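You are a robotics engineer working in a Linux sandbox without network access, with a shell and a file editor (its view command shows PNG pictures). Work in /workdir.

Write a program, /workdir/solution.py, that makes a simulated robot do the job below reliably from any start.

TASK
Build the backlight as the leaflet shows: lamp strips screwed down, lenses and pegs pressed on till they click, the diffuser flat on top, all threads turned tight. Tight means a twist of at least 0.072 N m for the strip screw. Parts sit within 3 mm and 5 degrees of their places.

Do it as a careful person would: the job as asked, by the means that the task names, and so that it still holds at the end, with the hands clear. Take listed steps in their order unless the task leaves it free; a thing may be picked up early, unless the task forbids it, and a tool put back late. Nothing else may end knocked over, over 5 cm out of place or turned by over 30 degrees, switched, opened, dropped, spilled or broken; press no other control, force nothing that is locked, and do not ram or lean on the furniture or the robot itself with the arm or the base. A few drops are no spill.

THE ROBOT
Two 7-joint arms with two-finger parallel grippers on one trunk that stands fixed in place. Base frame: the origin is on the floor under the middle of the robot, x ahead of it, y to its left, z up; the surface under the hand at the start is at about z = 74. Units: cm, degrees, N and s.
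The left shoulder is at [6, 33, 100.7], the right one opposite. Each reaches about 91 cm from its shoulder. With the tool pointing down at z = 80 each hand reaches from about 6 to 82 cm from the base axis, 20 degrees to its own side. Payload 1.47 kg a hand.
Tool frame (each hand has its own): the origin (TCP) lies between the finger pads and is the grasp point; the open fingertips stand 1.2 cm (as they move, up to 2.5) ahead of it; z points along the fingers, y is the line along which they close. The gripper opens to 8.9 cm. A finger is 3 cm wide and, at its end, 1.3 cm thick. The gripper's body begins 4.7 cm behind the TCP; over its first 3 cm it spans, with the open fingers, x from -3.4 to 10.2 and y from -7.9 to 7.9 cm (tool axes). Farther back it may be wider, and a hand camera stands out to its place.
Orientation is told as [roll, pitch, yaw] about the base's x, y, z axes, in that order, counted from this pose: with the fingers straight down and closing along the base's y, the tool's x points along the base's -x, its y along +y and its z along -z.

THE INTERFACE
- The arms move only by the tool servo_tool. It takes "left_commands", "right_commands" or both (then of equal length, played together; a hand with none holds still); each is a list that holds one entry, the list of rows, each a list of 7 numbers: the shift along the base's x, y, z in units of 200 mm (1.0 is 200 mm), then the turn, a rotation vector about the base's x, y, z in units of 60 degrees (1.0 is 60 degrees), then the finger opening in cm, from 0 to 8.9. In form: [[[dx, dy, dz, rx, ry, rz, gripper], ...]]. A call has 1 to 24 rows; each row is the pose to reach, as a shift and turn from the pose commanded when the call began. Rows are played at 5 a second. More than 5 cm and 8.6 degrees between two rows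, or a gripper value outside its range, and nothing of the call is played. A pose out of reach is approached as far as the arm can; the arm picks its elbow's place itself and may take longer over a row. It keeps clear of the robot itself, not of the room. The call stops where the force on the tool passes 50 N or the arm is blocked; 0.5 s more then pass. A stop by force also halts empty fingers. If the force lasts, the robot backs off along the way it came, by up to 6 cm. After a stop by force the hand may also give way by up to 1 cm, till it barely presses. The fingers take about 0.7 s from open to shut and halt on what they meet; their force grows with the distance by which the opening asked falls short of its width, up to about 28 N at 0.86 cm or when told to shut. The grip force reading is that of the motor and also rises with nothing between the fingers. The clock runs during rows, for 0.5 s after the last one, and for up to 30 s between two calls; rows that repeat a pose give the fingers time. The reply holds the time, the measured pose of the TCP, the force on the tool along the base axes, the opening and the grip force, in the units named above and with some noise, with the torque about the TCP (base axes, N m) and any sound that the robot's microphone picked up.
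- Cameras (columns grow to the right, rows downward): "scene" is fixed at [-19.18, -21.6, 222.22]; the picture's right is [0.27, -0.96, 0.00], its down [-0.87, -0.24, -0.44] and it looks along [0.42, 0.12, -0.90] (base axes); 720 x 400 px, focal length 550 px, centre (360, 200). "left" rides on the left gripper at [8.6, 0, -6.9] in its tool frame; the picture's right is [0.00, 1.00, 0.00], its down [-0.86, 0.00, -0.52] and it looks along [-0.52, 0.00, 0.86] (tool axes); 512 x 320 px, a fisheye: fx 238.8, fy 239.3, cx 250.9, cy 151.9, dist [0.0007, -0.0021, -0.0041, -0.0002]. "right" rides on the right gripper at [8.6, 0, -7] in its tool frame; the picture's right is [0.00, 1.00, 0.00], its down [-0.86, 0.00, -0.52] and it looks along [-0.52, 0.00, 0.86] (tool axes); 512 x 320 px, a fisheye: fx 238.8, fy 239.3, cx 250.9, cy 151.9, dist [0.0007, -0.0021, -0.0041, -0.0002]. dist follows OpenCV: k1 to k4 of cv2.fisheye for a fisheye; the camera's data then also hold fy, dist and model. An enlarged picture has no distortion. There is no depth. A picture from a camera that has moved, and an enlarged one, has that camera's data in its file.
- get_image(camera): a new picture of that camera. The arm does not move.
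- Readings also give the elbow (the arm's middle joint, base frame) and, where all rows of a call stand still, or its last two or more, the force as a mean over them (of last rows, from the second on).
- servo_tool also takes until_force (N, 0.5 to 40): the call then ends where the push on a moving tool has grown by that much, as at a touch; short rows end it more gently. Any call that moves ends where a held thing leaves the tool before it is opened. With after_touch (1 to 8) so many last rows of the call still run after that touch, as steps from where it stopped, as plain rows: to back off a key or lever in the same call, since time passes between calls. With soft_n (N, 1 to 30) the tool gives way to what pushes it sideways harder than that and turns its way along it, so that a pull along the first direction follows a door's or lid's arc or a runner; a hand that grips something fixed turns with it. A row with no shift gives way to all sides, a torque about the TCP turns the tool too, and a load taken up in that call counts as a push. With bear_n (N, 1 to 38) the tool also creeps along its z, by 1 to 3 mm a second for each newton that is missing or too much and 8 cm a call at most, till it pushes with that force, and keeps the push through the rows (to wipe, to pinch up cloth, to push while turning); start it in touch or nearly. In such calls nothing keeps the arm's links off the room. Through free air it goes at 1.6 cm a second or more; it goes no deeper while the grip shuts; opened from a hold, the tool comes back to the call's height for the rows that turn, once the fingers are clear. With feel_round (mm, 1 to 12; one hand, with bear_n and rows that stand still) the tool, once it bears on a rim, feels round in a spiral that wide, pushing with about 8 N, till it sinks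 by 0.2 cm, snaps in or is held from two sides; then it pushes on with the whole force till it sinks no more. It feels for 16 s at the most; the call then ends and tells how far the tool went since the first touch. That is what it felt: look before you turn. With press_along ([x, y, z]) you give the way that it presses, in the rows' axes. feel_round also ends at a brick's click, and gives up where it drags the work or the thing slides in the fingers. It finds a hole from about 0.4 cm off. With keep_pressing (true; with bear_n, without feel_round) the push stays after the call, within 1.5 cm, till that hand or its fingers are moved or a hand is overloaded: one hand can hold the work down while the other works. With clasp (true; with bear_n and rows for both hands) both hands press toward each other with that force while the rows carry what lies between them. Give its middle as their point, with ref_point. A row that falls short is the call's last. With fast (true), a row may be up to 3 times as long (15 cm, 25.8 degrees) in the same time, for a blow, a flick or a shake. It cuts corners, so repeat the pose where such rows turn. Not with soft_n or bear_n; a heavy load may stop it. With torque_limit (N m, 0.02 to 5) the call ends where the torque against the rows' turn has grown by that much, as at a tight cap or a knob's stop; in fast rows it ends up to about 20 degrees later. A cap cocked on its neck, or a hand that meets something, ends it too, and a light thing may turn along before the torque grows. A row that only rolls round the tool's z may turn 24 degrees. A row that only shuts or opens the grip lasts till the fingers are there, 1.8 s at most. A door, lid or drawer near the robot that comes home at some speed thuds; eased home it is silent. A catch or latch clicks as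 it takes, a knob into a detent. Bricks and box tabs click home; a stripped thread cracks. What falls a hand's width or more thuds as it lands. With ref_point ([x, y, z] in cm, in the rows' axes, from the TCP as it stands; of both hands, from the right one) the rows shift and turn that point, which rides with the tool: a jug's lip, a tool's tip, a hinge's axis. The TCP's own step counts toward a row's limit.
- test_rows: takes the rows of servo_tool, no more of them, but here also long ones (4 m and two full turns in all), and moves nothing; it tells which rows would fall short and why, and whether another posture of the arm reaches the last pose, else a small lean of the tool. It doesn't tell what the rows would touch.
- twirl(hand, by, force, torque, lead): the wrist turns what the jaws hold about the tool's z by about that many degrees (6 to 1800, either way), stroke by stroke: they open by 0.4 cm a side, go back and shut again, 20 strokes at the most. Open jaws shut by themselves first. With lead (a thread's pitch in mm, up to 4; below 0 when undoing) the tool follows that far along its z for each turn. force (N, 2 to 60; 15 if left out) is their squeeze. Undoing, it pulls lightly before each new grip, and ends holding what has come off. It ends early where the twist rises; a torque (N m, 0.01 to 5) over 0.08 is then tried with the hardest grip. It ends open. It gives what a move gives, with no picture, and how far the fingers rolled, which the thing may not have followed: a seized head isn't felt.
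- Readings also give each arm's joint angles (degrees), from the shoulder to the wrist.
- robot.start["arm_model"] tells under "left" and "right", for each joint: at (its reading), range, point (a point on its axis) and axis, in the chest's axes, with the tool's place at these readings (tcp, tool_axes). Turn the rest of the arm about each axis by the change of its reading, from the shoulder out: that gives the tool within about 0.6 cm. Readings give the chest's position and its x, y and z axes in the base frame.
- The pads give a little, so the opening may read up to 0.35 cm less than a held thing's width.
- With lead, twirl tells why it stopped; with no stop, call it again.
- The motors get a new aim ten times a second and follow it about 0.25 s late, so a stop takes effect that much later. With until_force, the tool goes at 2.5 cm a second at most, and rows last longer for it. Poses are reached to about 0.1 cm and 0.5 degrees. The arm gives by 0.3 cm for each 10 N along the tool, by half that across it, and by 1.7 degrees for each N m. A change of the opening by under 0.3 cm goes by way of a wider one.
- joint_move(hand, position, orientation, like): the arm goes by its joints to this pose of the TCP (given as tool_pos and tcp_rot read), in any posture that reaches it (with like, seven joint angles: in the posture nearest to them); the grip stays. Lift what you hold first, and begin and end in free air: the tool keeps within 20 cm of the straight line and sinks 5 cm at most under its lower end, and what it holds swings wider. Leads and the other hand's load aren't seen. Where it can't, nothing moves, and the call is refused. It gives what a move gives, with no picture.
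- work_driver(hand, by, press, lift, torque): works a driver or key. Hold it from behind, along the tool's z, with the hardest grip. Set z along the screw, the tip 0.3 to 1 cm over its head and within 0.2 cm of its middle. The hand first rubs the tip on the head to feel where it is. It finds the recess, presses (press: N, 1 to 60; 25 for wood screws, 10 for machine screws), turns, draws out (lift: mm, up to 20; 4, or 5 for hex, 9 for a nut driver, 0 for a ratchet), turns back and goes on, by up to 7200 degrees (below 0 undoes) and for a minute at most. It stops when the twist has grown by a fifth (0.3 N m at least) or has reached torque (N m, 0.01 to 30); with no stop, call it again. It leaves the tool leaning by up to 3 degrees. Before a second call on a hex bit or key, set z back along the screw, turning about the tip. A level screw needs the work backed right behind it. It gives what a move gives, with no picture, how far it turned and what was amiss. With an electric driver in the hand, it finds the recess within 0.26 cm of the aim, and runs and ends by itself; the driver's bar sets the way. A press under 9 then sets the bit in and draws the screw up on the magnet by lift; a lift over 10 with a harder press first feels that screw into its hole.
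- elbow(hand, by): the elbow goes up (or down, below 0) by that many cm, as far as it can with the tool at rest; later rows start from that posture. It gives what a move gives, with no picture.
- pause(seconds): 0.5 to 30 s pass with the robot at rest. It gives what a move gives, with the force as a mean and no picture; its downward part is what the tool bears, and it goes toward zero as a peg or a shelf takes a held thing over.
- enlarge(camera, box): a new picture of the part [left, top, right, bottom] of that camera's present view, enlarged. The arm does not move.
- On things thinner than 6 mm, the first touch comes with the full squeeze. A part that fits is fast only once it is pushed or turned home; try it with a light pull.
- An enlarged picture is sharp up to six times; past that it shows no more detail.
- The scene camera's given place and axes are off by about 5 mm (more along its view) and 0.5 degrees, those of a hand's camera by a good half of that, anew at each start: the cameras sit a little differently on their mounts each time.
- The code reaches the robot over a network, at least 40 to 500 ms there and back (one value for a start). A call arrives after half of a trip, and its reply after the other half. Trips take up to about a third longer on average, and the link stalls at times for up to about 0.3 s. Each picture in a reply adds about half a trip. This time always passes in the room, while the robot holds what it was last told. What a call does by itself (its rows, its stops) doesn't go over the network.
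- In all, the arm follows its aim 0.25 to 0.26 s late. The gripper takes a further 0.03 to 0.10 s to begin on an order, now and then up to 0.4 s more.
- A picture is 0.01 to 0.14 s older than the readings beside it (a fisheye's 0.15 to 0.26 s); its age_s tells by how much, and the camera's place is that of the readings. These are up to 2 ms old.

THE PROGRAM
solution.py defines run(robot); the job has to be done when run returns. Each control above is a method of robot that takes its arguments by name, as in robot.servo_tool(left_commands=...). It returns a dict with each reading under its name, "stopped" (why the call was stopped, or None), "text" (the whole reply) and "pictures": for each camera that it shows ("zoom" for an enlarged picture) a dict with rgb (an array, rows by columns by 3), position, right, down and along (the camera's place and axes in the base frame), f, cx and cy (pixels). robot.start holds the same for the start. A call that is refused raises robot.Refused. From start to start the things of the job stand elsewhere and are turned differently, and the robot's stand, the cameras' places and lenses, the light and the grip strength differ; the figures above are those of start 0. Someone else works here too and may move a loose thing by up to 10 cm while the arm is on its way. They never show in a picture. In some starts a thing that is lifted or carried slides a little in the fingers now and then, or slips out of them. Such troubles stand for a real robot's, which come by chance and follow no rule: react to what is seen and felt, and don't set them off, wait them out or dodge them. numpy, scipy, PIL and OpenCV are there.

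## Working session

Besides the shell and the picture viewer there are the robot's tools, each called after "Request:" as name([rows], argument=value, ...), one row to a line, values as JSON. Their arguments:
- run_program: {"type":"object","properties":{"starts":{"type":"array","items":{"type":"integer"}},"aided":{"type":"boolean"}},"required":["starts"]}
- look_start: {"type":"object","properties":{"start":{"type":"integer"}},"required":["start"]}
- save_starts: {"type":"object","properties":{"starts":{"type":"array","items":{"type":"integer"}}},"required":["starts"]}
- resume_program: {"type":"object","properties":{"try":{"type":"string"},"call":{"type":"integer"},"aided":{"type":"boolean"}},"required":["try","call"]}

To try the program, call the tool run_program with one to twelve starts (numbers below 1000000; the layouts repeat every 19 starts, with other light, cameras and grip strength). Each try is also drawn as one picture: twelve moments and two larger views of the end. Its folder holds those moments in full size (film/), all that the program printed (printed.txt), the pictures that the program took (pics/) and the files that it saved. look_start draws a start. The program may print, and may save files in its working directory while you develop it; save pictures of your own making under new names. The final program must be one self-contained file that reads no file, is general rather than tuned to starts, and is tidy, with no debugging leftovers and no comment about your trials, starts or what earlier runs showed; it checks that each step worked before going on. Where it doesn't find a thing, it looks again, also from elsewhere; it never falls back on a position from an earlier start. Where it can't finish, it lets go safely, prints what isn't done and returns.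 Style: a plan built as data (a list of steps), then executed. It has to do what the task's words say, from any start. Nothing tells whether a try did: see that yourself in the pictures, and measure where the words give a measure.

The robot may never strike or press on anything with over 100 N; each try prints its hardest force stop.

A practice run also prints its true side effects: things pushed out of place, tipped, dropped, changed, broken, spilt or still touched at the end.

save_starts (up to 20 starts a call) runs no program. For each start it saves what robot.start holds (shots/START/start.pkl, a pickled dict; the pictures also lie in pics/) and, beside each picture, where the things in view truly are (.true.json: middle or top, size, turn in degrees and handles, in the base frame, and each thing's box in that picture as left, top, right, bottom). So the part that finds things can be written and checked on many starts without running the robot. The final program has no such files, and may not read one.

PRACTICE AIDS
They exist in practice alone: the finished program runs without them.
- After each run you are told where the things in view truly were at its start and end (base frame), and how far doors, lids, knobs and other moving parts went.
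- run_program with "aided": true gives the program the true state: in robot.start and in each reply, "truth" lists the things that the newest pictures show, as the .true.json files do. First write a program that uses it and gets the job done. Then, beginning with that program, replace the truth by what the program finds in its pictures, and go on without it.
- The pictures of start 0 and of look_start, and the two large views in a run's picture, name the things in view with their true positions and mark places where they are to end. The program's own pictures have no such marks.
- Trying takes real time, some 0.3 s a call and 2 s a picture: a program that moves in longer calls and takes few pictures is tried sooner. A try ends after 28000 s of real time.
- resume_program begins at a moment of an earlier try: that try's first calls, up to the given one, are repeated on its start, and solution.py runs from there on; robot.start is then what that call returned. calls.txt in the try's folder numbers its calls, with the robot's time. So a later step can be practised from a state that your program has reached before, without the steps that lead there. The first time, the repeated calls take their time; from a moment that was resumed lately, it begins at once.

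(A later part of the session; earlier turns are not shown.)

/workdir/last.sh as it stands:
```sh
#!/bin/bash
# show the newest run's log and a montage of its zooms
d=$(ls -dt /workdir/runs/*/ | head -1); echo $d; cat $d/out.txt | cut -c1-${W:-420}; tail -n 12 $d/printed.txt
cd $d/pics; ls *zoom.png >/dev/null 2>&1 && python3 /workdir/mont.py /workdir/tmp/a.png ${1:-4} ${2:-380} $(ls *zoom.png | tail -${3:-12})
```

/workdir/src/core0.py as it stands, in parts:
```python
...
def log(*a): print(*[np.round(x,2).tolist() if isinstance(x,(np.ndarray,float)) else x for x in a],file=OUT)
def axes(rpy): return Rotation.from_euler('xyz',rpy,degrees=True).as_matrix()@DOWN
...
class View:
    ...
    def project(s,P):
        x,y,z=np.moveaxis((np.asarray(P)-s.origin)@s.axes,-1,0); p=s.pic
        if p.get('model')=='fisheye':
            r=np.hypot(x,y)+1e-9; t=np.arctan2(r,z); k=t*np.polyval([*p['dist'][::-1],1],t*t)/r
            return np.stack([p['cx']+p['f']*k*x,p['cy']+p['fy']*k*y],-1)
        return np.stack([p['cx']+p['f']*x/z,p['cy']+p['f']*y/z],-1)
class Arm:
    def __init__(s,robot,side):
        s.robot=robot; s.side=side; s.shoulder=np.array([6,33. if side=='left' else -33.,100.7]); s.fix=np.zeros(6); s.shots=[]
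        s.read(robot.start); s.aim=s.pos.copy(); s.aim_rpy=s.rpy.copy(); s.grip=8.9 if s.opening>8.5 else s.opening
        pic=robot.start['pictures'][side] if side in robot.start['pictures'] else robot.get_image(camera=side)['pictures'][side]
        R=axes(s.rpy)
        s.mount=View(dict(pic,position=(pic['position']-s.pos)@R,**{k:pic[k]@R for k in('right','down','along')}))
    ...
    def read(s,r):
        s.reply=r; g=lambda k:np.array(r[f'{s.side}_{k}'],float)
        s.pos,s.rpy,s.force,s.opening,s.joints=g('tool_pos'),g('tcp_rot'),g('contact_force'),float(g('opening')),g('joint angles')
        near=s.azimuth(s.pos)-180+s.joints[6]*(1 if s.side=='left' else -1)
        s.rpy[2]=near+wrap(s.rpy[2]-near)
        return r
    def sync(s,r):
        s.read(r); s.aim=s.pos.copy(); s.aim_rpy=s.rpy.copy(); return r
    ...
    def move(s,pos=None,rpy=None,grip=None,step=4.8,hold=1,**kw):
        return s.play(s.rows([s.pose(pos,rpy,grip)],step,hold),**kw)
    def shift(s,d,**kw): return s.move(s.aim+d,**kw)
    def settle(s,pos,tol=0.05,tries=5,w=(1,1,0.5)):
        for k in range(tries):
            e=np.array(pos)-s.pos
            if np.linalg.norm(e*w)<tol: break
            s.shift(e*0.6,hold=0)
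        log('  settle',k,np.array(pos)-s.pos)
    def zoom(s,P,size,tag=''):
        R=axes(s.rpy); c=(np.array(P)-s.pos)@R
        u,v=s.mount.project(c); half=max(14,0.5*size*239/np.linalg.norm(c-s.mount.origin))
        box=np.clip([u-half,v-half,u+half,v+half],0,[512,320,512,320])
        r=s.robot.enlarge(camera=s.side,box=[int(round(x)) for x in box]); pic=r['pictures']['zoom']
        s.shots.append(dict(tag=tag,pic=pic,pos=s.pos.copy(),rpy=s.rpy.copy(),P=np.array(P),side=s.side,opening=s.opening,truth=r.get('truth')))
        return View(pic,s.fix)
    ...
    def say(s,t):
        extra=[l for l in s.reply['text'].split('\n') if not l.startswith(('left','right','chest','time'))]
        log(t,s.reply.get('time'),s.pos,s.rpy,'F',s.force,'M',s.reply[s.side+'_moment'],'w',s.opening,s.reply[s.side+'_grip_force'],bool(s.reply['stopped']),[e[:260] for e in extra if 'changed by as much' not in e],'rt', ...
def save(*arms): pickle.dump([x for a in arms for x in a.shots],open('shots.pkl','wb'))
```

View /workdir/start0/pics/000_scene.png

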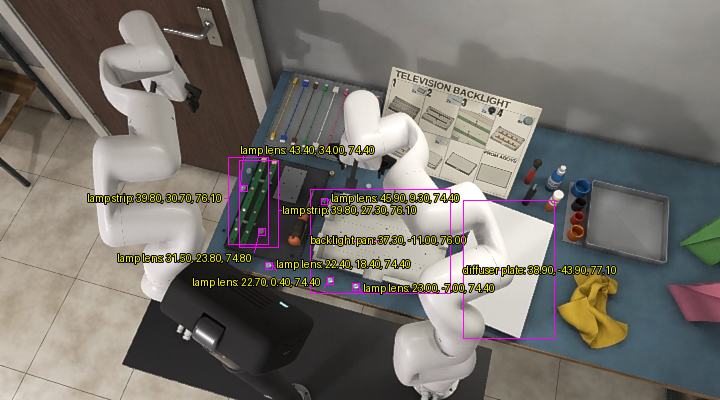

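```bash
cd /workdir && cat runs/011_start4/calls.txt | cut -c1-160 | tail -60; cat runs/011_start4/out.txt | cut -c1-330; cat runs/011_start4/printed.txt | tail; cat src/e1.py; cat mont.py; ls runs/011_start4 runs/010_start0/pics
```

```text
37 64.0 s servo_tool
38 65.3 s servo_tool
39 67.2 s servo_tool
40 68.8 s servo_tool
41 69.2 s enlarge
42 71.7 s servo_tool
43 73.3 s servo_tool
44 74.5 s servo_tool
45 75.6 s servo_tool
46 76.7 s servo_tool
47 77.8 s servo_tool
48 78.9 s servo_tool
49 79.4 s enlarge
50 81.4 s servo_tool
51 81.9 s enlarge
52 141.3 s twirl
53 141.7 s enlarge
54 211.6 s twirl
55 212.0 s enlarge
56 213.7 s servo_tool
57 218.8 s servo_tool
58 222.9 s servo_tool
59 226.8 s servo_tool
60 228.7 s servo_tool
61 230.3 s servo_tool
62 230.7 s enlarge
63 233.4 s servo_tool
64 234.9 s servo_tool
65 236.1 s servo_tool
66 236.6 s enlarge
67 238.4 s servo_tool
68 239.7 s servo_tool
69 241.0 s servo_tool
70 242.3 s servo_tool
71 243.6 s servo_tool
72 244.9 s servo_tool
73 245.3 s enlarge
74 247.9 s servo_tool
75 249.2 s servo_tool
76 249.6 s enlarge
77 251.2 s servo_tool
78 253.4 s servo_tool
79 257.0 s servo_tool
80 258.7 s servo_tool
81 260.2 s servo_tool
82 260.6 s enlarge
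83 262.9 s servo_tool
84 264.4 s servo_tool
85 265.5 s servo_tool
86 265.9 s enlarge
87 267.9 s servo_tool
88 269.2 s servo_tool
89 270.5 s servo_tool
90 271.8 s servo_tool
91 273.1 s servo_tool
92 274.4 s servo_tool
93 274.8 s enlarge
94 277.4 s servo_tool
95 278.8 s servo_tool
96 279.2 s enlarge
  settle 1 [0.05, -0.03, -0.01]
down 65.3 [59.15, 12.23, 77.13] [-0.3, -0.1, -117.2] F [-0.8, -0.7, -0.9] M [-0.02, 0.01, -0.03] w 2.2 0.1 False [] rt 24.38
grip 67.2 [59.17, 12.24, 77.15] [-0.3, -0.1, -117.2] F [-0.3, -0.2, -0.3] M [0.0, -0.04, 0.01] w 0.86 22.2 False [] rt 28.08
[-0.02, 0.06, 2.53]
up 68.8 [59.25, 12.2, 83.28] [-0.2, -0.1, -117.2] F [-0.3, 0.5, -0.1] M [-0.01, 0.01, -0.01] w 0.86 21.9 False [] rt 32.74
  settle 4 [0.03, -0.06, -0.02]
over 78.9 [46.8, -5.97, 78.47] [0.1, -0.2, -90.3] F [-0.5, 0.8, 1.1] M [-0.03, 0.0, 0.03] w 0.86 21.5 False [] rt 54.34
touch 81.4 [46.75, -5.94, 77.97] [0.1, -0.2, -90.3] F [0.3, 0.1, 1.1] M [-0.01, -0.01, -0.03] w 0.86 21.6 True [] rt 61.8
twirl 141.3 [46.68, -6.07, 77.87] [0.4, 0.5, -271.3] F [0.9, -0.1, 0.5] M [0.01, 0.01, 0.02] w 1.5 0.1 False ['fingers rolled: 1080.0', 'strokes: 7'] rt 206.61
twirl 211.6 [46.62, -5.84, 77.65] [0.1, 0.4, -379.4] F [-0.5, 0.5, -0.2] M [-0.03, -0.03, -0.03] w 1.5 0.0 False ['fingers rolled: 1008.0', 'strokes: 8'] rt 398.76
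  settle 0 [-0.06, -0.03, 0.0]
down 226.8 [35.86, 27.73, 77.2] [-0.2, 0.1, -90.1] F [0.0, 0.5, 0.8] M [-0.01, 0.0, 0.0] w 3.18 0.0 False [] rt 428.49
grip 228.7 [35.86, 27.73, 77.21] [-0.2, 0.1, -90.1] F [-0.1, -0.3, 0.7] M [-0.01, 0.01, -0.01] w 1.82 24.4 False [] rt 433.59
[-0.03, -0.05, 2.51]
up 230.3 [35.71, 27.55, 83.09] [-0.2, 0.1, -90.0] F [-0.2, 0.1, -0.2] M [0.04, 0.01, -0.02] w 1.82 24.8 False [] rt 437.7
  settle 1 [0.02, 0.0, 0.01]
over 236.1 [37.81, -2.42, 78.49] [-0.2, 0.1, -90.1] F [-0.1, 0.3, -0.1] M [-0.01, -0.03, -0.01] w 1.82 24.3 False [] rt 453.05
touch 238.4 [37.84, -2.44, 78.17] [-0.2, 0.1, -90.1] F [0.5, 0.6, 0.2] M [0.04, 0.01, -0.01] w 1.82 24.8 True [] rt 459.81
press 239.7 [37.86, -2.47, 78.15] [-0.2, 0.1, -90.1] F [0.0, 1.3, 4.1] M [-0.01, 0.05, 0.01] w 1.82 25.1 False [] rt 464.03
press 241.0 [37.88, -2.48, 78.15] [-0.1, 0.0, -90.1] F [-0.6, -1.4, 5.7] M [0.0, 0.03, 0.01] w 1.82 24.6 False [] rt 469.16
press 242.3 [37.95, -2.52, 78.13] [-0.1, 0.0, -90.1] F [-0.5, 1.4, 9.5] M [0.07, 0.08, -0.02] w 1.82 25.0 False [] rt 473.37
press 243.6 [37.99, -2.56, 78.13] [0.0, -0.1, -90.1] F [-0.6, 1.3, 11.2] M [0.02, 0.07, 0.01] w 1.82 24.5 False [] rt 477.6
press 244.9 [38.04, -2.6, 78.1] [0.0, -0.1, -90.1] F [-1.5, 0.9, 12.3] M [0.03, 0.12, -0.02] w 1.82 24.6 False [] rt 481.78
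  settle 0 [-0.03, -0.01, 0.12]
down 257.0 [30.43, 16.81, 77.58] [-0.1, -0.1, -90.1] F [-1.5, -0.5, 0.6] M [0.0, 0.01, 0.0] w 2.57 0.0 False [] rt 506.48
grip 258.7 [30.44, 16.82, 77.58] [-0.1, -0.1, -90.1] F [-0.4, 0.5, 0.1] M [-0.02, 0.02, 0.0] w 1.3 26.6 False [] rt 509.85
[-0.02, -0.04, 2.38]
up 260.2 [30.4, 16.85, 83.71] [-0.1, -0.1, -90.1] F [-0.3, -0.2, 0.0] M [-0.01, 0.01, -0.02] w 1.3 25.7 False [] rt 513.99
  settle 1 [-0.03, -0.0, 0.03]
over 265.5 [42.36, -1.53, 78.47] [-0.1, -0.1, -90.1] F [-0.2, -0.5, 0.1] M [0.01, 0.04, -0.01] w 1.3 26.3 False [] rt 529.01
touch 267.9 [42.4, -1.53, 78.06] [-0.1, -0.1, -90.1] F [0.4, -0.1, 0.7] M [0.01, 0.0, 0.01] w 1.3 26.6 True [] rt 537.38
press 269.2 [42.4, -1.53, 78.04] [-0.1, -0.1, -90.1] F [1.1, 0.3, 2.7] M [-0.02, -0.01, 0.01] w 1.3 26.3 False [] rt 542.07
press 270.5 [42.38, -1.56, 78.01] [0.0, -0.1, -90.1] F [-1.2, -0.4, 7.2] M [0.01, 0.0, 0.02] w 1.3 26.2 False [] rt 546.56
press 271.8 [42.47, -1.61, 78.0] [0.0, -0.1, -90.1] F [-1.5, 1.1, 7.9] M [0.05, 0.01, -0.01] w 1.3 26.4 False [] rt 551.08
press 273.1 [42.55, -1.67, 77.99] [0.1, -0.3, -90.2] F [-0.4, 0.6, 9.5] M [0.0, 0.04, -0.01] w 1.3 26.3 False [] rt 555.14
press 274.4 [42.57, -1.72, 77.99] [0.3, -0.3, -90.2] F [0.5, -0.1, 13.2] M [0.09, 0.02, -0.02] w 1.3 26.7 False [] rt 559.53
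def run(robot):
    L,R=Arm(robot,'left'),Arm(robot,'right')
    R.move([35,-50,100],[0,0,-90]); C=np.array([42.33,-6.05,0])
    for y,v in((32.3,4.5),(35.7,-4.5)):
        L.move([44.8,y,84],[0,0,-180],2.7)
        L.move([44.8,y,78.8]); L.settle([44.8,y,78.8])
        L.move([44.8,y,77.85],step=0.5,until_force=5); L.say('down')
        L.move(grip=1.0,hold=2); L.say('grip'); p=L.pos.copy()
        L.shift([0,0,6]); L.say('up'); L.zoom(L.pos-[0,0,2],14,'held')
        T=C+[v+(p[1]-y)*0,-(p[0]-44.8),0]
        L.move(T+[0,0,84],[0,0,-270]); L.move(T+[0,0,78.3]); L.settle(T+[0,0,78.3]); L.say('over'); L.zoom(L.pos-[0,0,2],14,'over')
        L.move(T+[0,0,77.2],step=0.3,until_force=4); L.say('touch')
        L.move(grip=2.7,hold=2); L.say('open')
        L.shift([0,0,8])
        L.zoom(C+[v,12,75],10,'placed')
    save(L,R)
import sys,cv2,numpy as np,os
def mont(files,out,cols=3,size=512,rot=False):
    ims=[]
    for f in files:
        im=cv2.imread(f) if isinstance(f,str) else f
        if rot: im=np.ascontiguousarray(im[::-1,::-1])
        s=size/max(im.shape[:2]); im=cv2.resize(im,None,fx=s,fy=s,interpolation=cv2.INTER_AREA if s<1 else cv2.INTER_CUBIC)
        if isinstance(f,str): cv2.putText(im,os.path.basename(f)[:-4],(3,14),0,0.5,(0,255,255),1)
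        ims.append(im)
    H=max(i.shape[0] for i in ims); W=max(i.shape[1] for i in ims)
    rows=-(-len(ims)//cols); M=np.zeros((rows*H,cols*W,3),np.uint8)
    for k,i in enumerate(ims): M[k//cols*H:k//cols*H+i.shape[0],k%cols*W:k%cols*W+i.shape[1]]=i
    cv2.imwrite(out,M)
if __name__=='__main__':
    a=sys.argv[1:]; rot=False
    if a[0]=='-r': rot=True; a=a[1:]
    mont(a[3:],a[0],int(a[1]),int(a[2]),rot)
runs/010_start0/pics:
000_left.json
000_left.png
000_right.json
000_right.png
000_scene.json
000_scene.png
004_right.json
004_right.png
006_zoom.json
006_zoom.png
009_zoom.json
009_zoom.png
011_zoom.json
011_zoom.png
014_zoom.json
014_zoom.png
017_zoom.json
017_zoom.png
020_zoom.json
020_zoom.png
022_zoom.json
022_zoom.png
024_zoom.json
024_zoom.png

runs/011_start4:
calls.txt
film
film.png
out.txt
pics
printed.txt
shots.pkl
solution.py
```

```bash
cd /workdir && ./last.sh 4 400 12 >/dev/null; ls runs/011_start4/pics | tail -30
```

```text
043_left.json
043_left.png
044_right.json
044_right.png
053_zoom.json
053_zoom.png
063_zoom.json
063_zoom.png
065_zoom.json
065_zoom.png
068_zoom.json
068_zoom.png
071_zoom.json
071_zoom.png
079_zoom.json
079_zoom.png
083_zoom.json
083_zoom.png
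091_zoom.json
091_zoom.png
094_zoom.json
094_zoom.png
101_zoom.json
101_zoom.png
105_zoom.json
105_zoom.png
113_zoom.json
113_zoom.png
116_zoom.json
116_zoom.png
```

View /workdir/tmp/a.png

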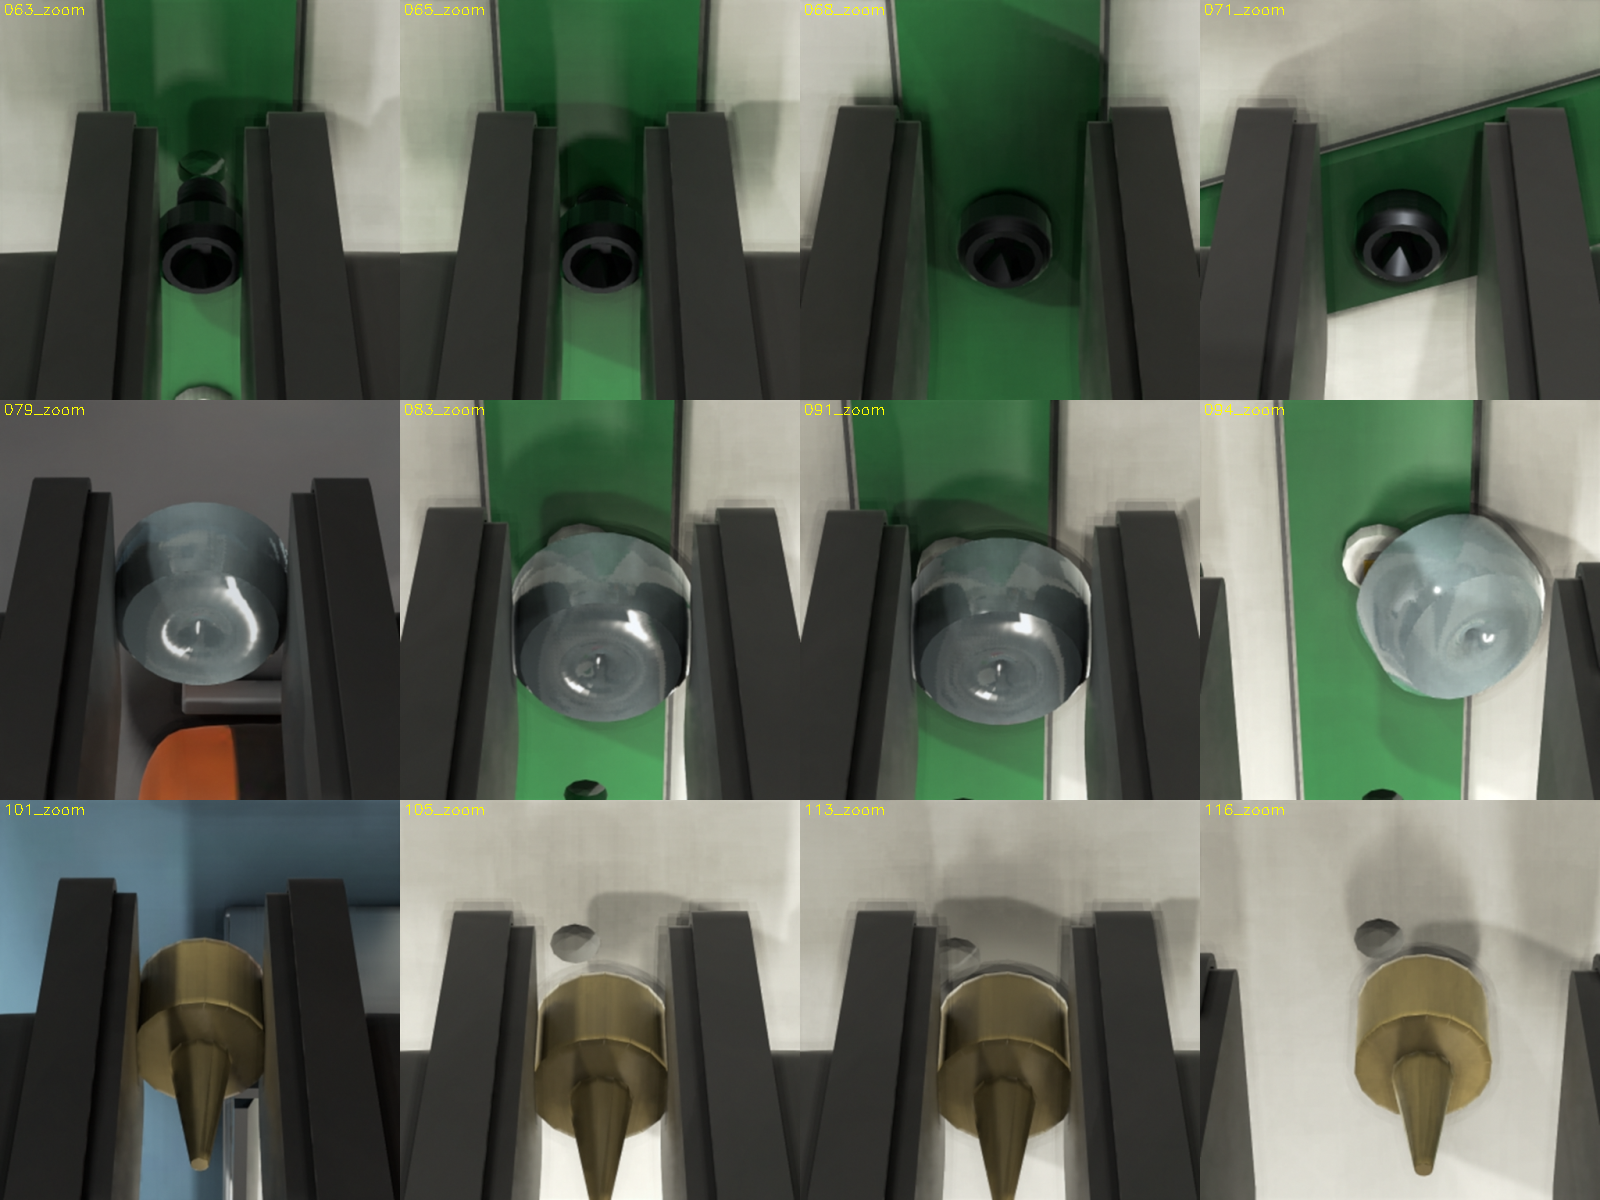

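```bash
cd /workdir && cat > src/e4.py <<'EOF'
def ortho(view,c,half,res):
    n=int(2*half/res); g=(np.arange(n)-(n-1)/2)*res
    X,Y=np.meshgrid(c[0]+g,c[1]+g,indexing='ij')
    uv=view.project(np.stack([X,Y,np.full_like(X,c[2])],-1)).astype(np.float32)
    return cv2.remap(view.rgb,uv[...,0],uv[...,1],cv2.INTER_CUBIC),X,Y
def spot(view,c,kind):
    im,X,Y=ortho(view,c,0.9,0.01); f=cv2.GaussianBlur(im.astype(np.float32),(0,0),1.5)
    if kind=='led': m=(f[...,0]-f[...,2]>0.35*f[...,0])&(f[...,0]>f[...,1])
    else: m=f.mean(2)<np.median(f.mean(2))*0.85
    m=cv2.morphologyEx(m.astype(np.uint8),cv2.MORPH_OPEN,np.ones((7,7)))
    cs,_=cv2.findContours(m,cv2.RETR_EXTERNAL,cv2.CHAIN_APPROX_NONE)
    (u,v),r=cv2.minEnclosingCircle(max(cs,key=cv2.contourArea))
    log(kind,X[0,0]+v*.01,Y[0,0]+u*.01,r*.02)
    return np.array([X[0,0]+v*.01,Y[0,0]+u*.01,0])
def pick(L,S,yaw,w,ztip,g):
    S=np.array([*S,0]); z=ztip+2.5
    L.move(L.pos*[1,1,0]+[0,0,84]); L.move(S+[0,0,84],[0,0,yaw],w)
    L.move(S+[0,0,z+2]); L.zoom(S+[0,0,ztip],4,'pre')
    L.move(S+[0,0,z],step=1.5,until_force=6); L.settle(S+[0,0,z],0.07,3); L.say('down')
    L.move(grip=g,hold=2); L.say('grip'); d=(S+[0,0,ztip]-L.pos)@axes(L.rpy); log(d)
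    L.shift([0,0,6]); L.say('up'); L.zoom(L.pos-[0,0,2.5],4,'held'); return np.array([d[0],0,0])
def run(robot):
    L,R=Arm(robot,'left'),None; C=np.array([42.2,-5.9,0]); L.fix=np.array([-0.023,0.038,0.5,-0.023,-0.036,0.047])
    for k in range(3):
        r=L.sync(robot.twirl(hand='left',by=720,force=20,torque=0.1,lead=0.5)); L.say('twirl'); L.zoom(L.pos-[0,0,3],4,'twirl')
        if r['stopped'] or r['fingers rolled']<600: break
    L.grip=2.0
    d=pick(L,[35.8,27.7],-90,3.2,74.7,0.8)
    T=C+[-4.5,3.6,0]-axes([0,0,-90])@d
    L.move(T+[0,0,84],[0,0,-90]); L.move(T+[0,0,80.5],hold=3)
    T=spot(L.zoom(T+[0,0,76],5,'led'),T+[0,0,75.36],'led')-axes([0,0,-90])@d
    L.move(T+[0,0,78.5]); L.settle(T+[0,0,78.5]); L.say('over'); L.zoom(L.pos-[0,0,3],4,'over')
    L.move(T+[0,0,77.4],step=0.2,until_force=3); L.say('touch')
    for n in (6,12,18,25):
        L.move(hold=6,bear_n=n); L.say(f'bear{n}')
    L.zoom(L.pos-[0,0,3],4,'pressed'); L.move(grip=2.8); L.shift([0,0,2]); L.zoom(T+[0,0,75.5],4,'lens')
    d=pick(L,[30.4,16.8],-90,2.6,75.2,0.3)
    T=C+[0,4.5,0]-axes([0,0,-90])@d
    L.move(T+[0,0,84],[0,0,-90]); L.move(T+[0,0,80],hold=3)
    T=spot(L.zoom(T+[0,0,75.5],5,'hole'),T+[0,0,74.88],'hole')-axes([0,0,-90])@d
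    L.move(T+[0,0,78.5]); L.settle(T+[0,0,78.5]); L.say('over'); L.zoom(L.pos-[0,0,3],4,'over')
    L.move(T+[0,0,77.2],step=0.2,until_force=3); L.say('touch')
    for n in (6,12,18,25):
        L.move(hold=6,bear_n=n); L.say(f'bear{n}')
    L.zoom(L.pos-[0,0,3],4,'pressed'); L.move(grip=2.8); L.shift([0,0,2]); L.zoom(T+[0,0,75.5],4,'peg')
    save(L)
EOF
sed -i "s/pic=robot.start\['pictures'\]\[side\] if side in robot.start\['pictures'\] else/pic=robot.start['pictures'][side] if side in robot.start.get('pictures',{}) else/" src/core0.py
cat src/core0.py src/e4.py > solution.py
```

```text
(no output)
```

Request:
resume_program(try="runs/011_start4", call=54)

```text
start 4: the program ran to its end; ended at 190 s after 54 calls; force stops 0; side effects: none; picture: runs/012_start4/film.png
truly, at the start (base frame, cm): backlight pan middle [42.3, -6.0, 76.0], turned -90.0 degrees; diffuser plate middle [45.0, -39.0, 77.1], turned -180.0 degrees; lamp strip middle [44.8, 35.7, 76.1], turned 0.0 degrees; lamp strip middle [44.8, 32.3, 76.1], turned 0.0 degrees; lamp lens middle [57.6, 30.3, 74.8], turned 156.0 degrees; lamp lens middle [27.9, 3.4, 74.4], turned 29.0 degrees; lamp lens middle [43.6, 23.0, 74.8], turned 2.0 degrees; lamp lens middle [35.8, 27.7, 74.8], turned 19.0 degrees; lamp lens middle [59.5, 5.4, 74.4], turned -29.0 degrees; lamp lens middle [43.8, 27.1, 74.8], turned 162.0 degrees; lamp lens middle [40.3, 23.5, 74.8], turned 90.0 degrees; lamp lens middle [41.2, 40.8, 74.4], turned -108.0 degrees; support peg middle [60.0, 15.4, 76.2], turned -9.0 degrees; support peg middle [62.8, 29.3, 75.4], turned 51.0 degrees; support peg middle [30.4, 16.8, 75.8], turned 127.0 degrees; support peg middle [56.9, 9.4, 75.4], turned 91.0 degrees
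truly, at the end (base frame, cm): backlight pan middle [42.8, -6.5, 76.0], turned -90.0 degrees; diffuser plate middle [45.0, -39.0, 77.1], turned -180.0 degrees; lamp strip middle [38.3, -6.6, 75.4], turned -90.0 degrees; lamp strip middle [47.3, -6.6, 75.4], turned -90.0 degrees; strip screw middle [64.7, 24.6, 75.3], turned -156.0 degrees; lamp lens middle [57.6, 30.3, 74.8], turned 156.0 degrees; lamp lens middle [59.5, 5.4, 74.4], turned -29.0 degrees; lamp lens middle [41.2, 40.8, 74.4], turned -108.0 degrees; support peg middle [60.0, 15.4, 76.2], turned -9.0 degrees; support peg middle [62.8, 29.3, 75.4], turned 51.0 degrees; support peg middle [42.8, -2.1, 75.7], turned 127.0 degrees; support peg middle [56.9, 9.4, 75.4], turned 91.0 degrees; cross screwdriver middle [44.9, 18.3, 75.9], turned 0.0 degrees; orange plug middle [67.8, 8.4, 74.8], turned -90.0 degrees; lamp parts tray middle [44.8, 26.5, 74.8], turned -90.0 degrees; yellow screen cloth middle [40.1, -64.9, 75.9]
```

```bash
cd /workdir && ./last.sh 4 400 16
```

```text
/workdir/runs/012_start4/
twirl 111.8 [46.81, -6.04, 78.37] [0.0, 0.0, -232.4] F [-0.3, 0.2, -0.6] M [0.0, 0.01, 0.02] w 0.02 22.8 True ['fingers rolled: 0.0', 'strokes: 0', 'stopped: the jaws are shut, and hold nothing'] rt 127.12
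  settle 2 [0.04, 0.03, -0.03]
down 124.6 [35.76, 27.67, 77.23] [0.2, -0.2, -90.0] F [0.0, 0.1, -0.2] M [-0.01, -0.01, -0.02] w 3.22 0.1 False [] rt 147.75
grip 126.3 [35.76, 27.68, 77.23] [0.2, -0.2, -90.0] F [-0.5, -0.3, -0.1] M [0.01, 0.02, 0.0] w 1.8 23.9 False [] rt 150.38
[0.03, 0.03, 2.53]
up 127.8 [35.95, 27.68, 83.25] [0.2, -0.2, -90.0] F [-0.9, 0.3, -0.9] M [-0.01, 0.01, 0.05] w 1.8 23.7 False [] rt 153.01
led 37.9 -2.64 0.38
  settle 1 [-0.01, 0.02, 0.02]
over 135.8 [37.91, -2.69, 78.48] [0.1, 0.1, -90.0] F [0.4, 0.0, 0.2] M [-0.04, -0.01, 0.0] w 1.8 24.2 False [] rt 171.41
touch 138.5 [37.88, -2.63, 77.93] [0.1, 0.1, -90.0] F [0.9, 1.0, 0.3] M [0.0, 0.0, 0.02] w 1.8 24.1 True ['heard: snap'] rt 178.71
bear6 140.8 [37.88, -2.64, 77.93] [0.1, 0.2, -90.0] F [-1.7, 2.9, 7.0] M [0.04, 0.05, 0.02] w 1.8 24.1 False [] rt 185.7
bear12 143.2 [37.9, -2.65, 77.92] [0.1, 0.2, -90.0] F [-3.3, 5.0, 11.3] M [0.09, 0.05, -0.02] w 1.8 24.0 False [] rt 192.41
bear18 145.6 [37.92, -2.68, 77.88] [0.2, 0.2, -90.0] F [-4.1, 5.7, 17.6] M [0.21, 0.1, 0.02] w 1.8 23.8 False [] rt 198.39
bear25 147.9 [37.95, -2.73, 77.76] [0.3, 0.3, -90.0] F [-6.4, 8.9, 26.5] M [0.25, 0.18, 0.01] w 1.8 24.7 False [] rt 205.5
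  settle 2 [0.0, 0.03, 0.1]
down 161.9 [30.4, 16.77, 77.6] [-0.3, -0.2, -90.1] F [-0.6, 0.3, 0.6] M [0.01, 0.02, 0.02] w 2.56 0.0 False [] rt 239.39
grip 163.6 [30.41, 16.76, 77.6] [-0.3, -0.2, -90.1] F [0.1, -0.3, -1.2] M [0.01, 0.0, -0.01] w 1.29 24.5 False [] rt 242.35
[0.05, 0.0, 2.4]
up 165.1 [30.33, 16.9, 83.68] [-0.3, -0.2, -90.1] F [0.6, -0.6, 0.5] M [-0.01, -0.01, 0.0] w 1.29 24.1 False [] rt 245.37
hole 42.38 -1.7 0.53
  settle 2 [-0.02, 0.02, -0.02]
over 173.7 [42.4, -1.77, 78.52] [0.1, 0.1, -90.1] F [0.4, -0.1, 0.0] M [0.03, 0.0, -0.04] w 1.29 24.2 False [] rt 270.13
touch 176.0 [42.41, -1.71, 77.98] [0.1, 0.1, -90.1] F [-0.1, 0.5, -0.2] M [0.01, 0.03, 0.01] w 1.29 24.3 True [] rt 277.6
bear6 178.3 [42.41, -1.72, 77.81] [0.0, 0.3, -90.1] F [-3.2, 4.8, 6.8] M [0.12, 0.14, 0.02] w 1.29 24.5 False [] rt 285.45
bear12 180.6 [42.43, -1.75, 77.47] [0.2, 0.3, -90.1] F [-4.7, 4.6, 12.1] M [0.15, 0.13, -0.01] w 1.29 24.3 False ['heard: snap'] rt 293.28
bear18 182.9 [42.45, -1.77, 77.42] [0.1, 0.2, -90.2] F [-6.4, 6.2, 17.9] M [0.12, 0.24, -0.02] w 1.29 24.3 False [] rt 304.24
bear25 185.2 [42.8, -2.13, 77.42] [0.6, -0.1, -90.2] F [-2.4, 3.3, 24.1] M [0.15, 0.21, -0.02] w 1.29 24.2 False [] rt 314.75
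```

View /workdir/tmp/a.png

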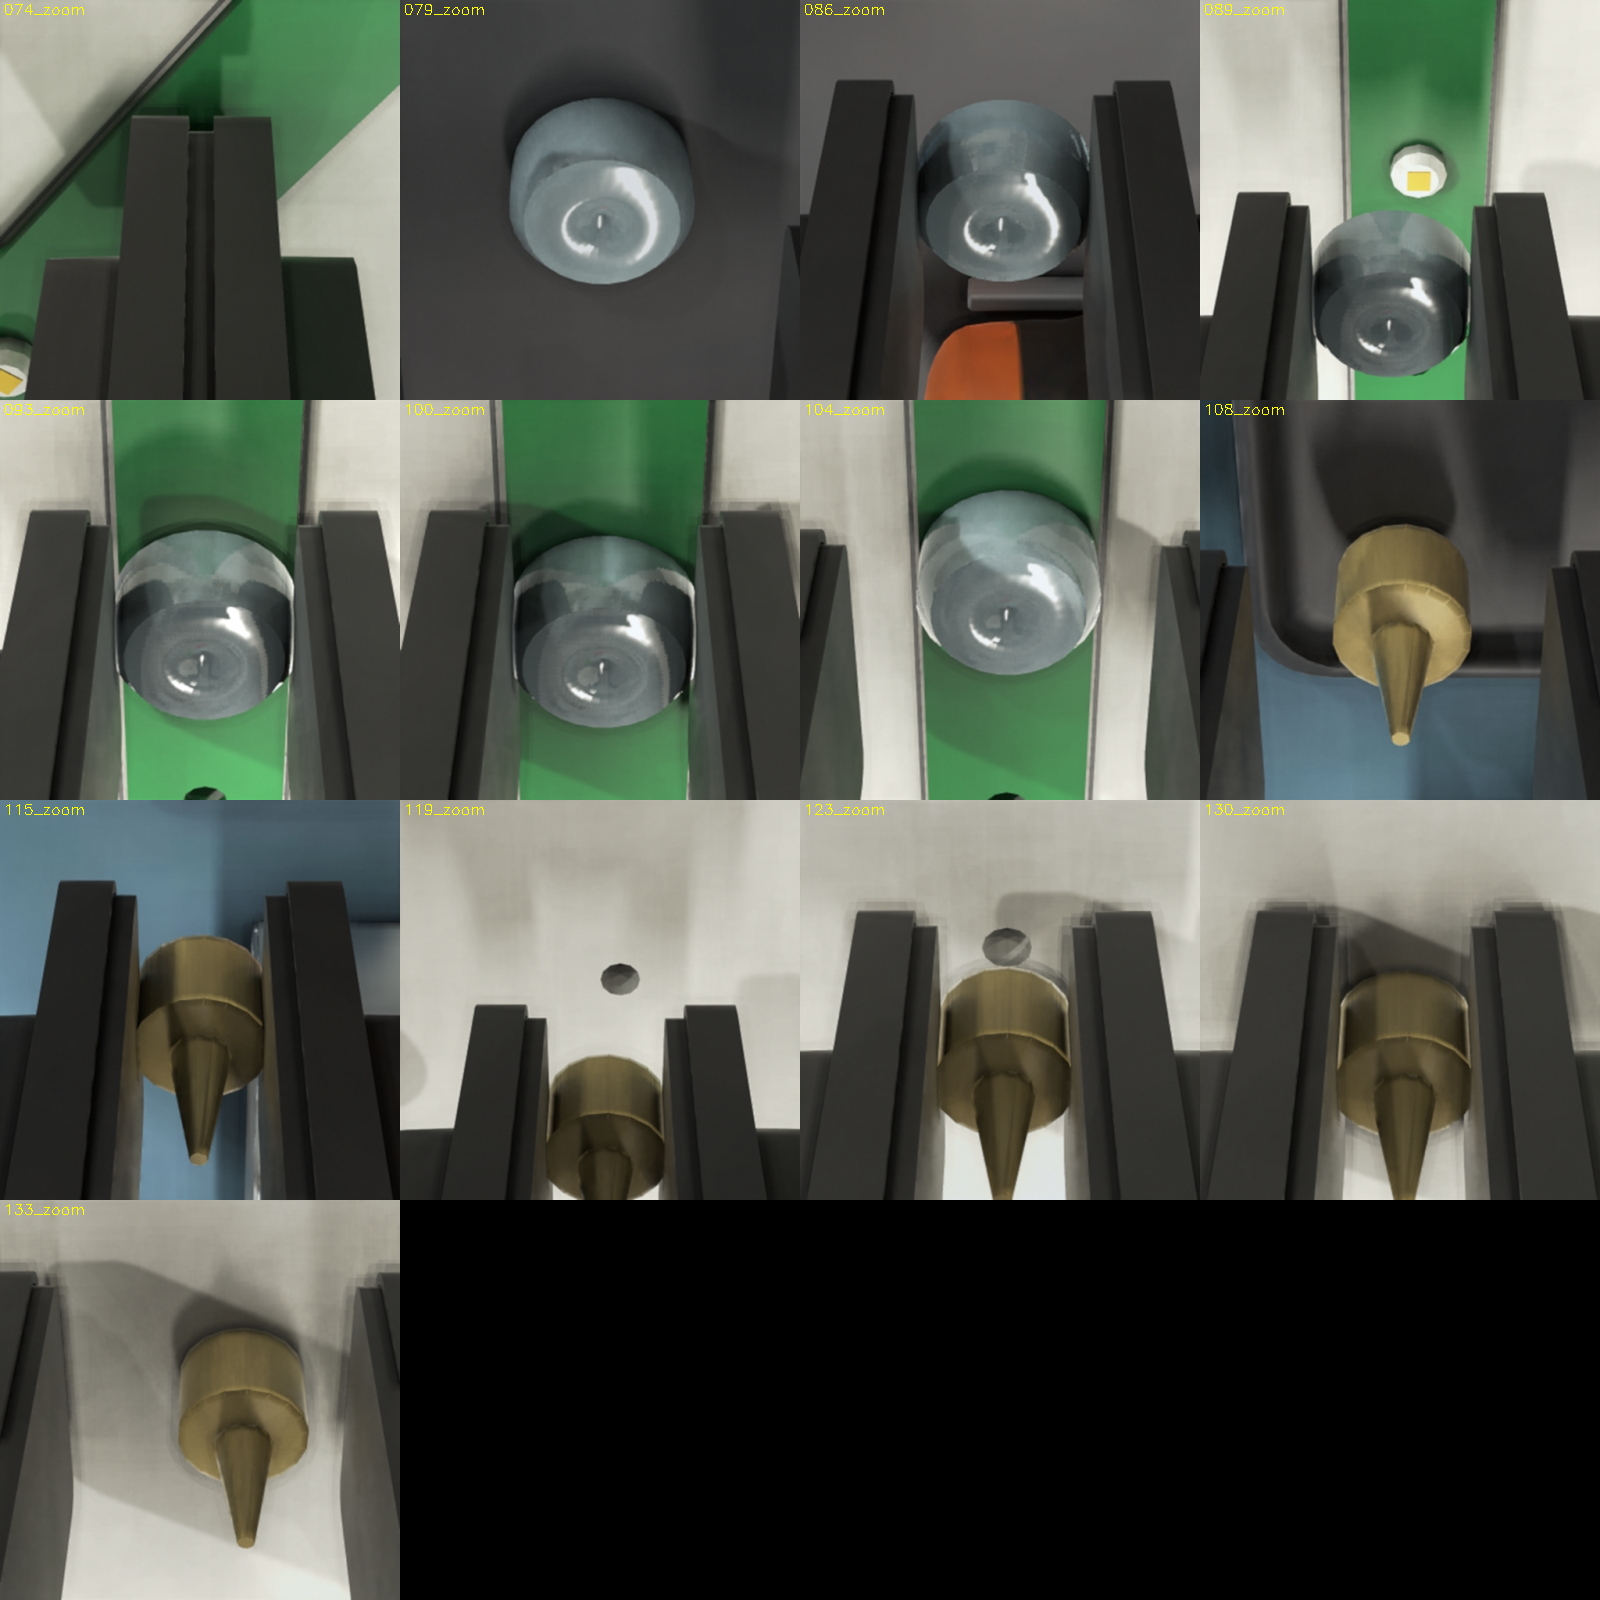

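```bash
cd /workdir && sed -n 28,60p runs/012_start4/calls.txt | tr '\n' ';'; echo; sed -n 28,56p runs/011_start4/calls.txt | tr '\n' ';'; echo; head -3 runs/012_start4/calls.txt; cat runs/012_start4/printed.txt; ls runs/012_start4/pics | grep png | tr '\n' ' '
```

```text
28 48.5 s enlarge;29 50.5 s servo_tool;30 52.2 s servo_tool;31 53.8 s servo_tool;32 52.5 s enlarge;33 53.1 s get_image;34 53.8 s get_image;35 55.2 s servo_tool;36 60.2 s servo_tool;37 63.8 s servo_tool;38 65.0 s servo_tool;39 66.7 s servo_tool;40 68.0 s servo_tool;41 68.5 s enlarge;42 70.9 s servo_tool;43 72.5 s servo_tool;44 73.5 s servo_tool;45 74.6 s servo_tool;46 75.7 s servo_tool;47 76.8 s servo_tool;48 77.9 s servo_tool;49 78.2 s enlarge;50 80.1 s servo_tool;51 80.5 s enlarge;52 105.6 s twirl;53 105.8 s enlarge;54 108.5 s twirl;55 109.0 s get_image;56 111.8 s twirl;57 112.2 s enlarge;58 113.9 s servo_tool;59 118.4 s servo_tool;60 119.8 s servo_tool;
28 48.5 s enlarge;29 50.5 s servo_tool;30 52.2 s servo_tool;31 53.8 s servo_tool;32 52.5 s enlarge;33 53.1 s get_image;34 53.8 s get_image;35 55.2 s servo_tool;36 60.2 s servo_tool;37 64.0 s servo_tool;38 65.3 s servo_tool;39 67.2 s servo_tool;40 68.8 s servo_tool;41 69.2 s enlarge;42 71.7 s servo_tool;43 73.3 s servo_tool;44 74.5 s servo_tool;45 75.6 s servo_tool;46 76.7 s servo_tool;47 77.8 s servo_tool;48 78.9 s servo_tool;49 79.4 s enlarge;50 81.4 s servo_tool;51 81.9 s enlarge;52 141.3 s twirl;53 141.7 s enlarge;54 211.6 s twirl;55 212.0 s enlarge;56 213.7 s servo_tool;
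1 3.3 s servo_tool
2 8.8 s servo_tool
3 10.4 s servo_tool
071_left.png 074_zoom.png 079_zoom.png 086_zoom.png 089_zoom.png 093_zoom.png 100_zoom.png 104_zoom.png 108_zoom.png 115_zoom.png 119_zoom.png 123_zoom.png 130_zoom.png 133_zoom.png 
```

View /workdir/runs/012_start4/film.png

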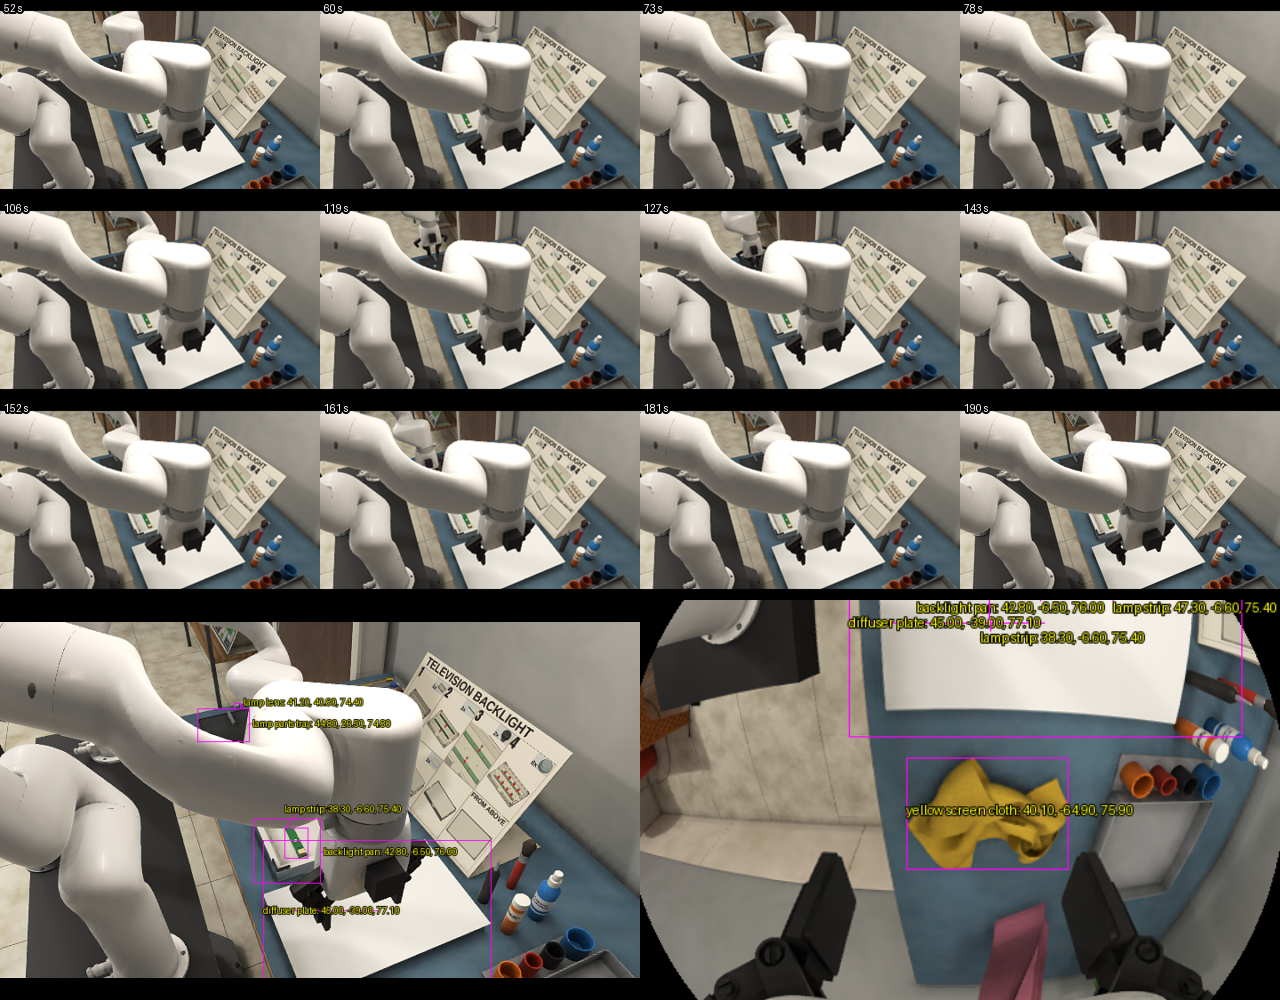

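```bash
cd /workdir && python3 - <<'EOF'
s=open('src/e4.py').read()
s=s[:s.index('def run(robot):')].replace("else: m=f.mean(2)<np.median(f.mean(2))*0.85","elif kind=='shole': m=f[...,1]<np.median(f[...,1])*0.7\n    else: m=f.mean(2)<np.median(f.mean(2))*0.85").replace("ortho(view,c,0.9,0.01)","ortho(view,c,0.6,0.01)")
s+='''def run(robot):
    L,R=Arm(robot,'left'),None; C=np.array([42.33,-6.05,0]); L.fix=np.array([-0.023,0.038,0.5,-0.023,-0.036,0.047])
    d=pick(L,[59.2,12.2],-117,2.2,74.62,0.2)
    T=C+[4.5,0,0]
    L.move(T+[0,0,84],[0,0,-90]); L.move(T+[0,0,79.5],hold=3)
    T=spot(L.zoom(T+[0,0,75.6],4,'hole'),T+[0,0,75.1],'shole')-axes([0,0,-90])@d
    L.move(T+[0,0,78.45]); L.settle(T+[0,0,78.45]); L.say('over'); L.zoom(L.pos-[0,0,3],4,'over')
    L.move(T+[0,0,77.4],step=0.2,until_force=3); L.say('touch'); L.zoom(L.pos-[0,0,3],4,'touch')
    for k in range(7):
        r=L.sync(robot.twirl(hand='left',by=540,force=20,torque=0.1,lead=0.5)); L.say('twirl'); L.zoom(L.pos-[0,0,3],4,'twirl')
        if r['stopped'] or r['fingers rolled']<400: break
    log(r['text'])
    L.grip=L.opening
    L.move(rpy=[0,0,-100],hold=2); L.say('back')
    L.move(grip=0,hold=3); L.say('shut')
    for k in range(14):
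        L.move(rpy=L.aim_rpy+[0,0,-12],hold=4); L.say('more')
    L.move(grip=2,hold=2); L.zoom(L.pos-[0,0,3],4,'end')
    save(L)
'''
open('src/e5.py','w').write(s)
EOF
cat src/core0.py src/e5.py > solution.py
```

```text
(no output)
```

Request:
resume_program(try="runs/008_start4", call=32)

```text
start 4: the program ran to its end; ended at 277 s after 50 calls; force stops 0; side effects: none; picture: runs/013_start4/film.png
truly, at the start (base frame, cm): backlight pan middle [42.3, -6.0, 76.0], turned -90.0 degrees; diffuser plate middle [45.0, -39.0, 77.1], turned -180.0 degrees; lamp strip middle [44.8, 35.7, 76.1], turned 0.0 degrees; lamp strip middle [44.8, 32.3, 76.1], turned 0.0 degrees; lamp lens middle [57.6, 30.3, 74.8], turned 156.0 degrees; lamp lens middle [27.9, 3.4, 74.4], turned 29.0 degrees; lamp lens middle [43.6, 23.0, 74.8], turned 2.0 degrees; lamp lens middle [35.8, 27.7, 74.8], turned 19.0 degrees; lamp lens middle [59.5, 5.4, 74.4], turned -29.0 degrees; lamp lens middle [43.8, 27.1, 74.8], turned 162.0 degrees; lamp lens middle [40.3, 23.5, 74.8], turned 90.0 degrees; lamp lens middle [41.2, 40.8, 74.4], turned -108.0 degrees; support peg middle [60.0, 15.4, 76.2], turned -9.0 degrees; support peg middle [62.8, 29.3, 75.4], turned 51.0 degrees; support peg middle [30.4, 16.8, 75.8], turned 127.0 degrees; support peg middle [56.9, 9.4, 75.4], turned 91.0 degrees
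truly, at the end (base frame, cm): backlight pan middle [42.1, -5.8, 76.0], turned -90.0 degrees; diffuser plate middle [45.0, -39.0, 77.1], turned -180.0 degrees; lamp strip middle [37.6, -5.8, 75.4], turned -90.0 degrees; lamp strip middle [46.6, -5.8, 75.4], turned -90.0 degrees; strip screw middle [46.6, -5.8, 75.0], turned 101.0 degrees; strip screw middle [64.7, 24.6, 75.3], turned -156.0 degrees; lamp lens middle [27.9, 3.4, 74.4], turned 29.0 degrees; lamp lens middle [43.6, 23.0, 74.8], turned 2.0 degrees; lamp lens middle [35.8, 27.7, 74.8], turned 19.0 degrees; lamp lens middle [59.5, 5.4, 74.4], turned -29.0 degrees; lamp lens middle [43.8, 27.1, 74.8], turned 162.0 degrees; lamp lens middle [41.2, 40.8, 74.4], turned -108.0 degrees; support peg middle [60.0, 15.4, 76.2], turned -9.0 degrees; support peg middle [56.9, 9.4, 75.4], turned 91.0 degrees; cross screwdriver middle [44.8, 18.3, 75.9], turned 0.0 degrees; orange plug middle [67.8, 8.4, 74.8], turned -90.0 degrees
```

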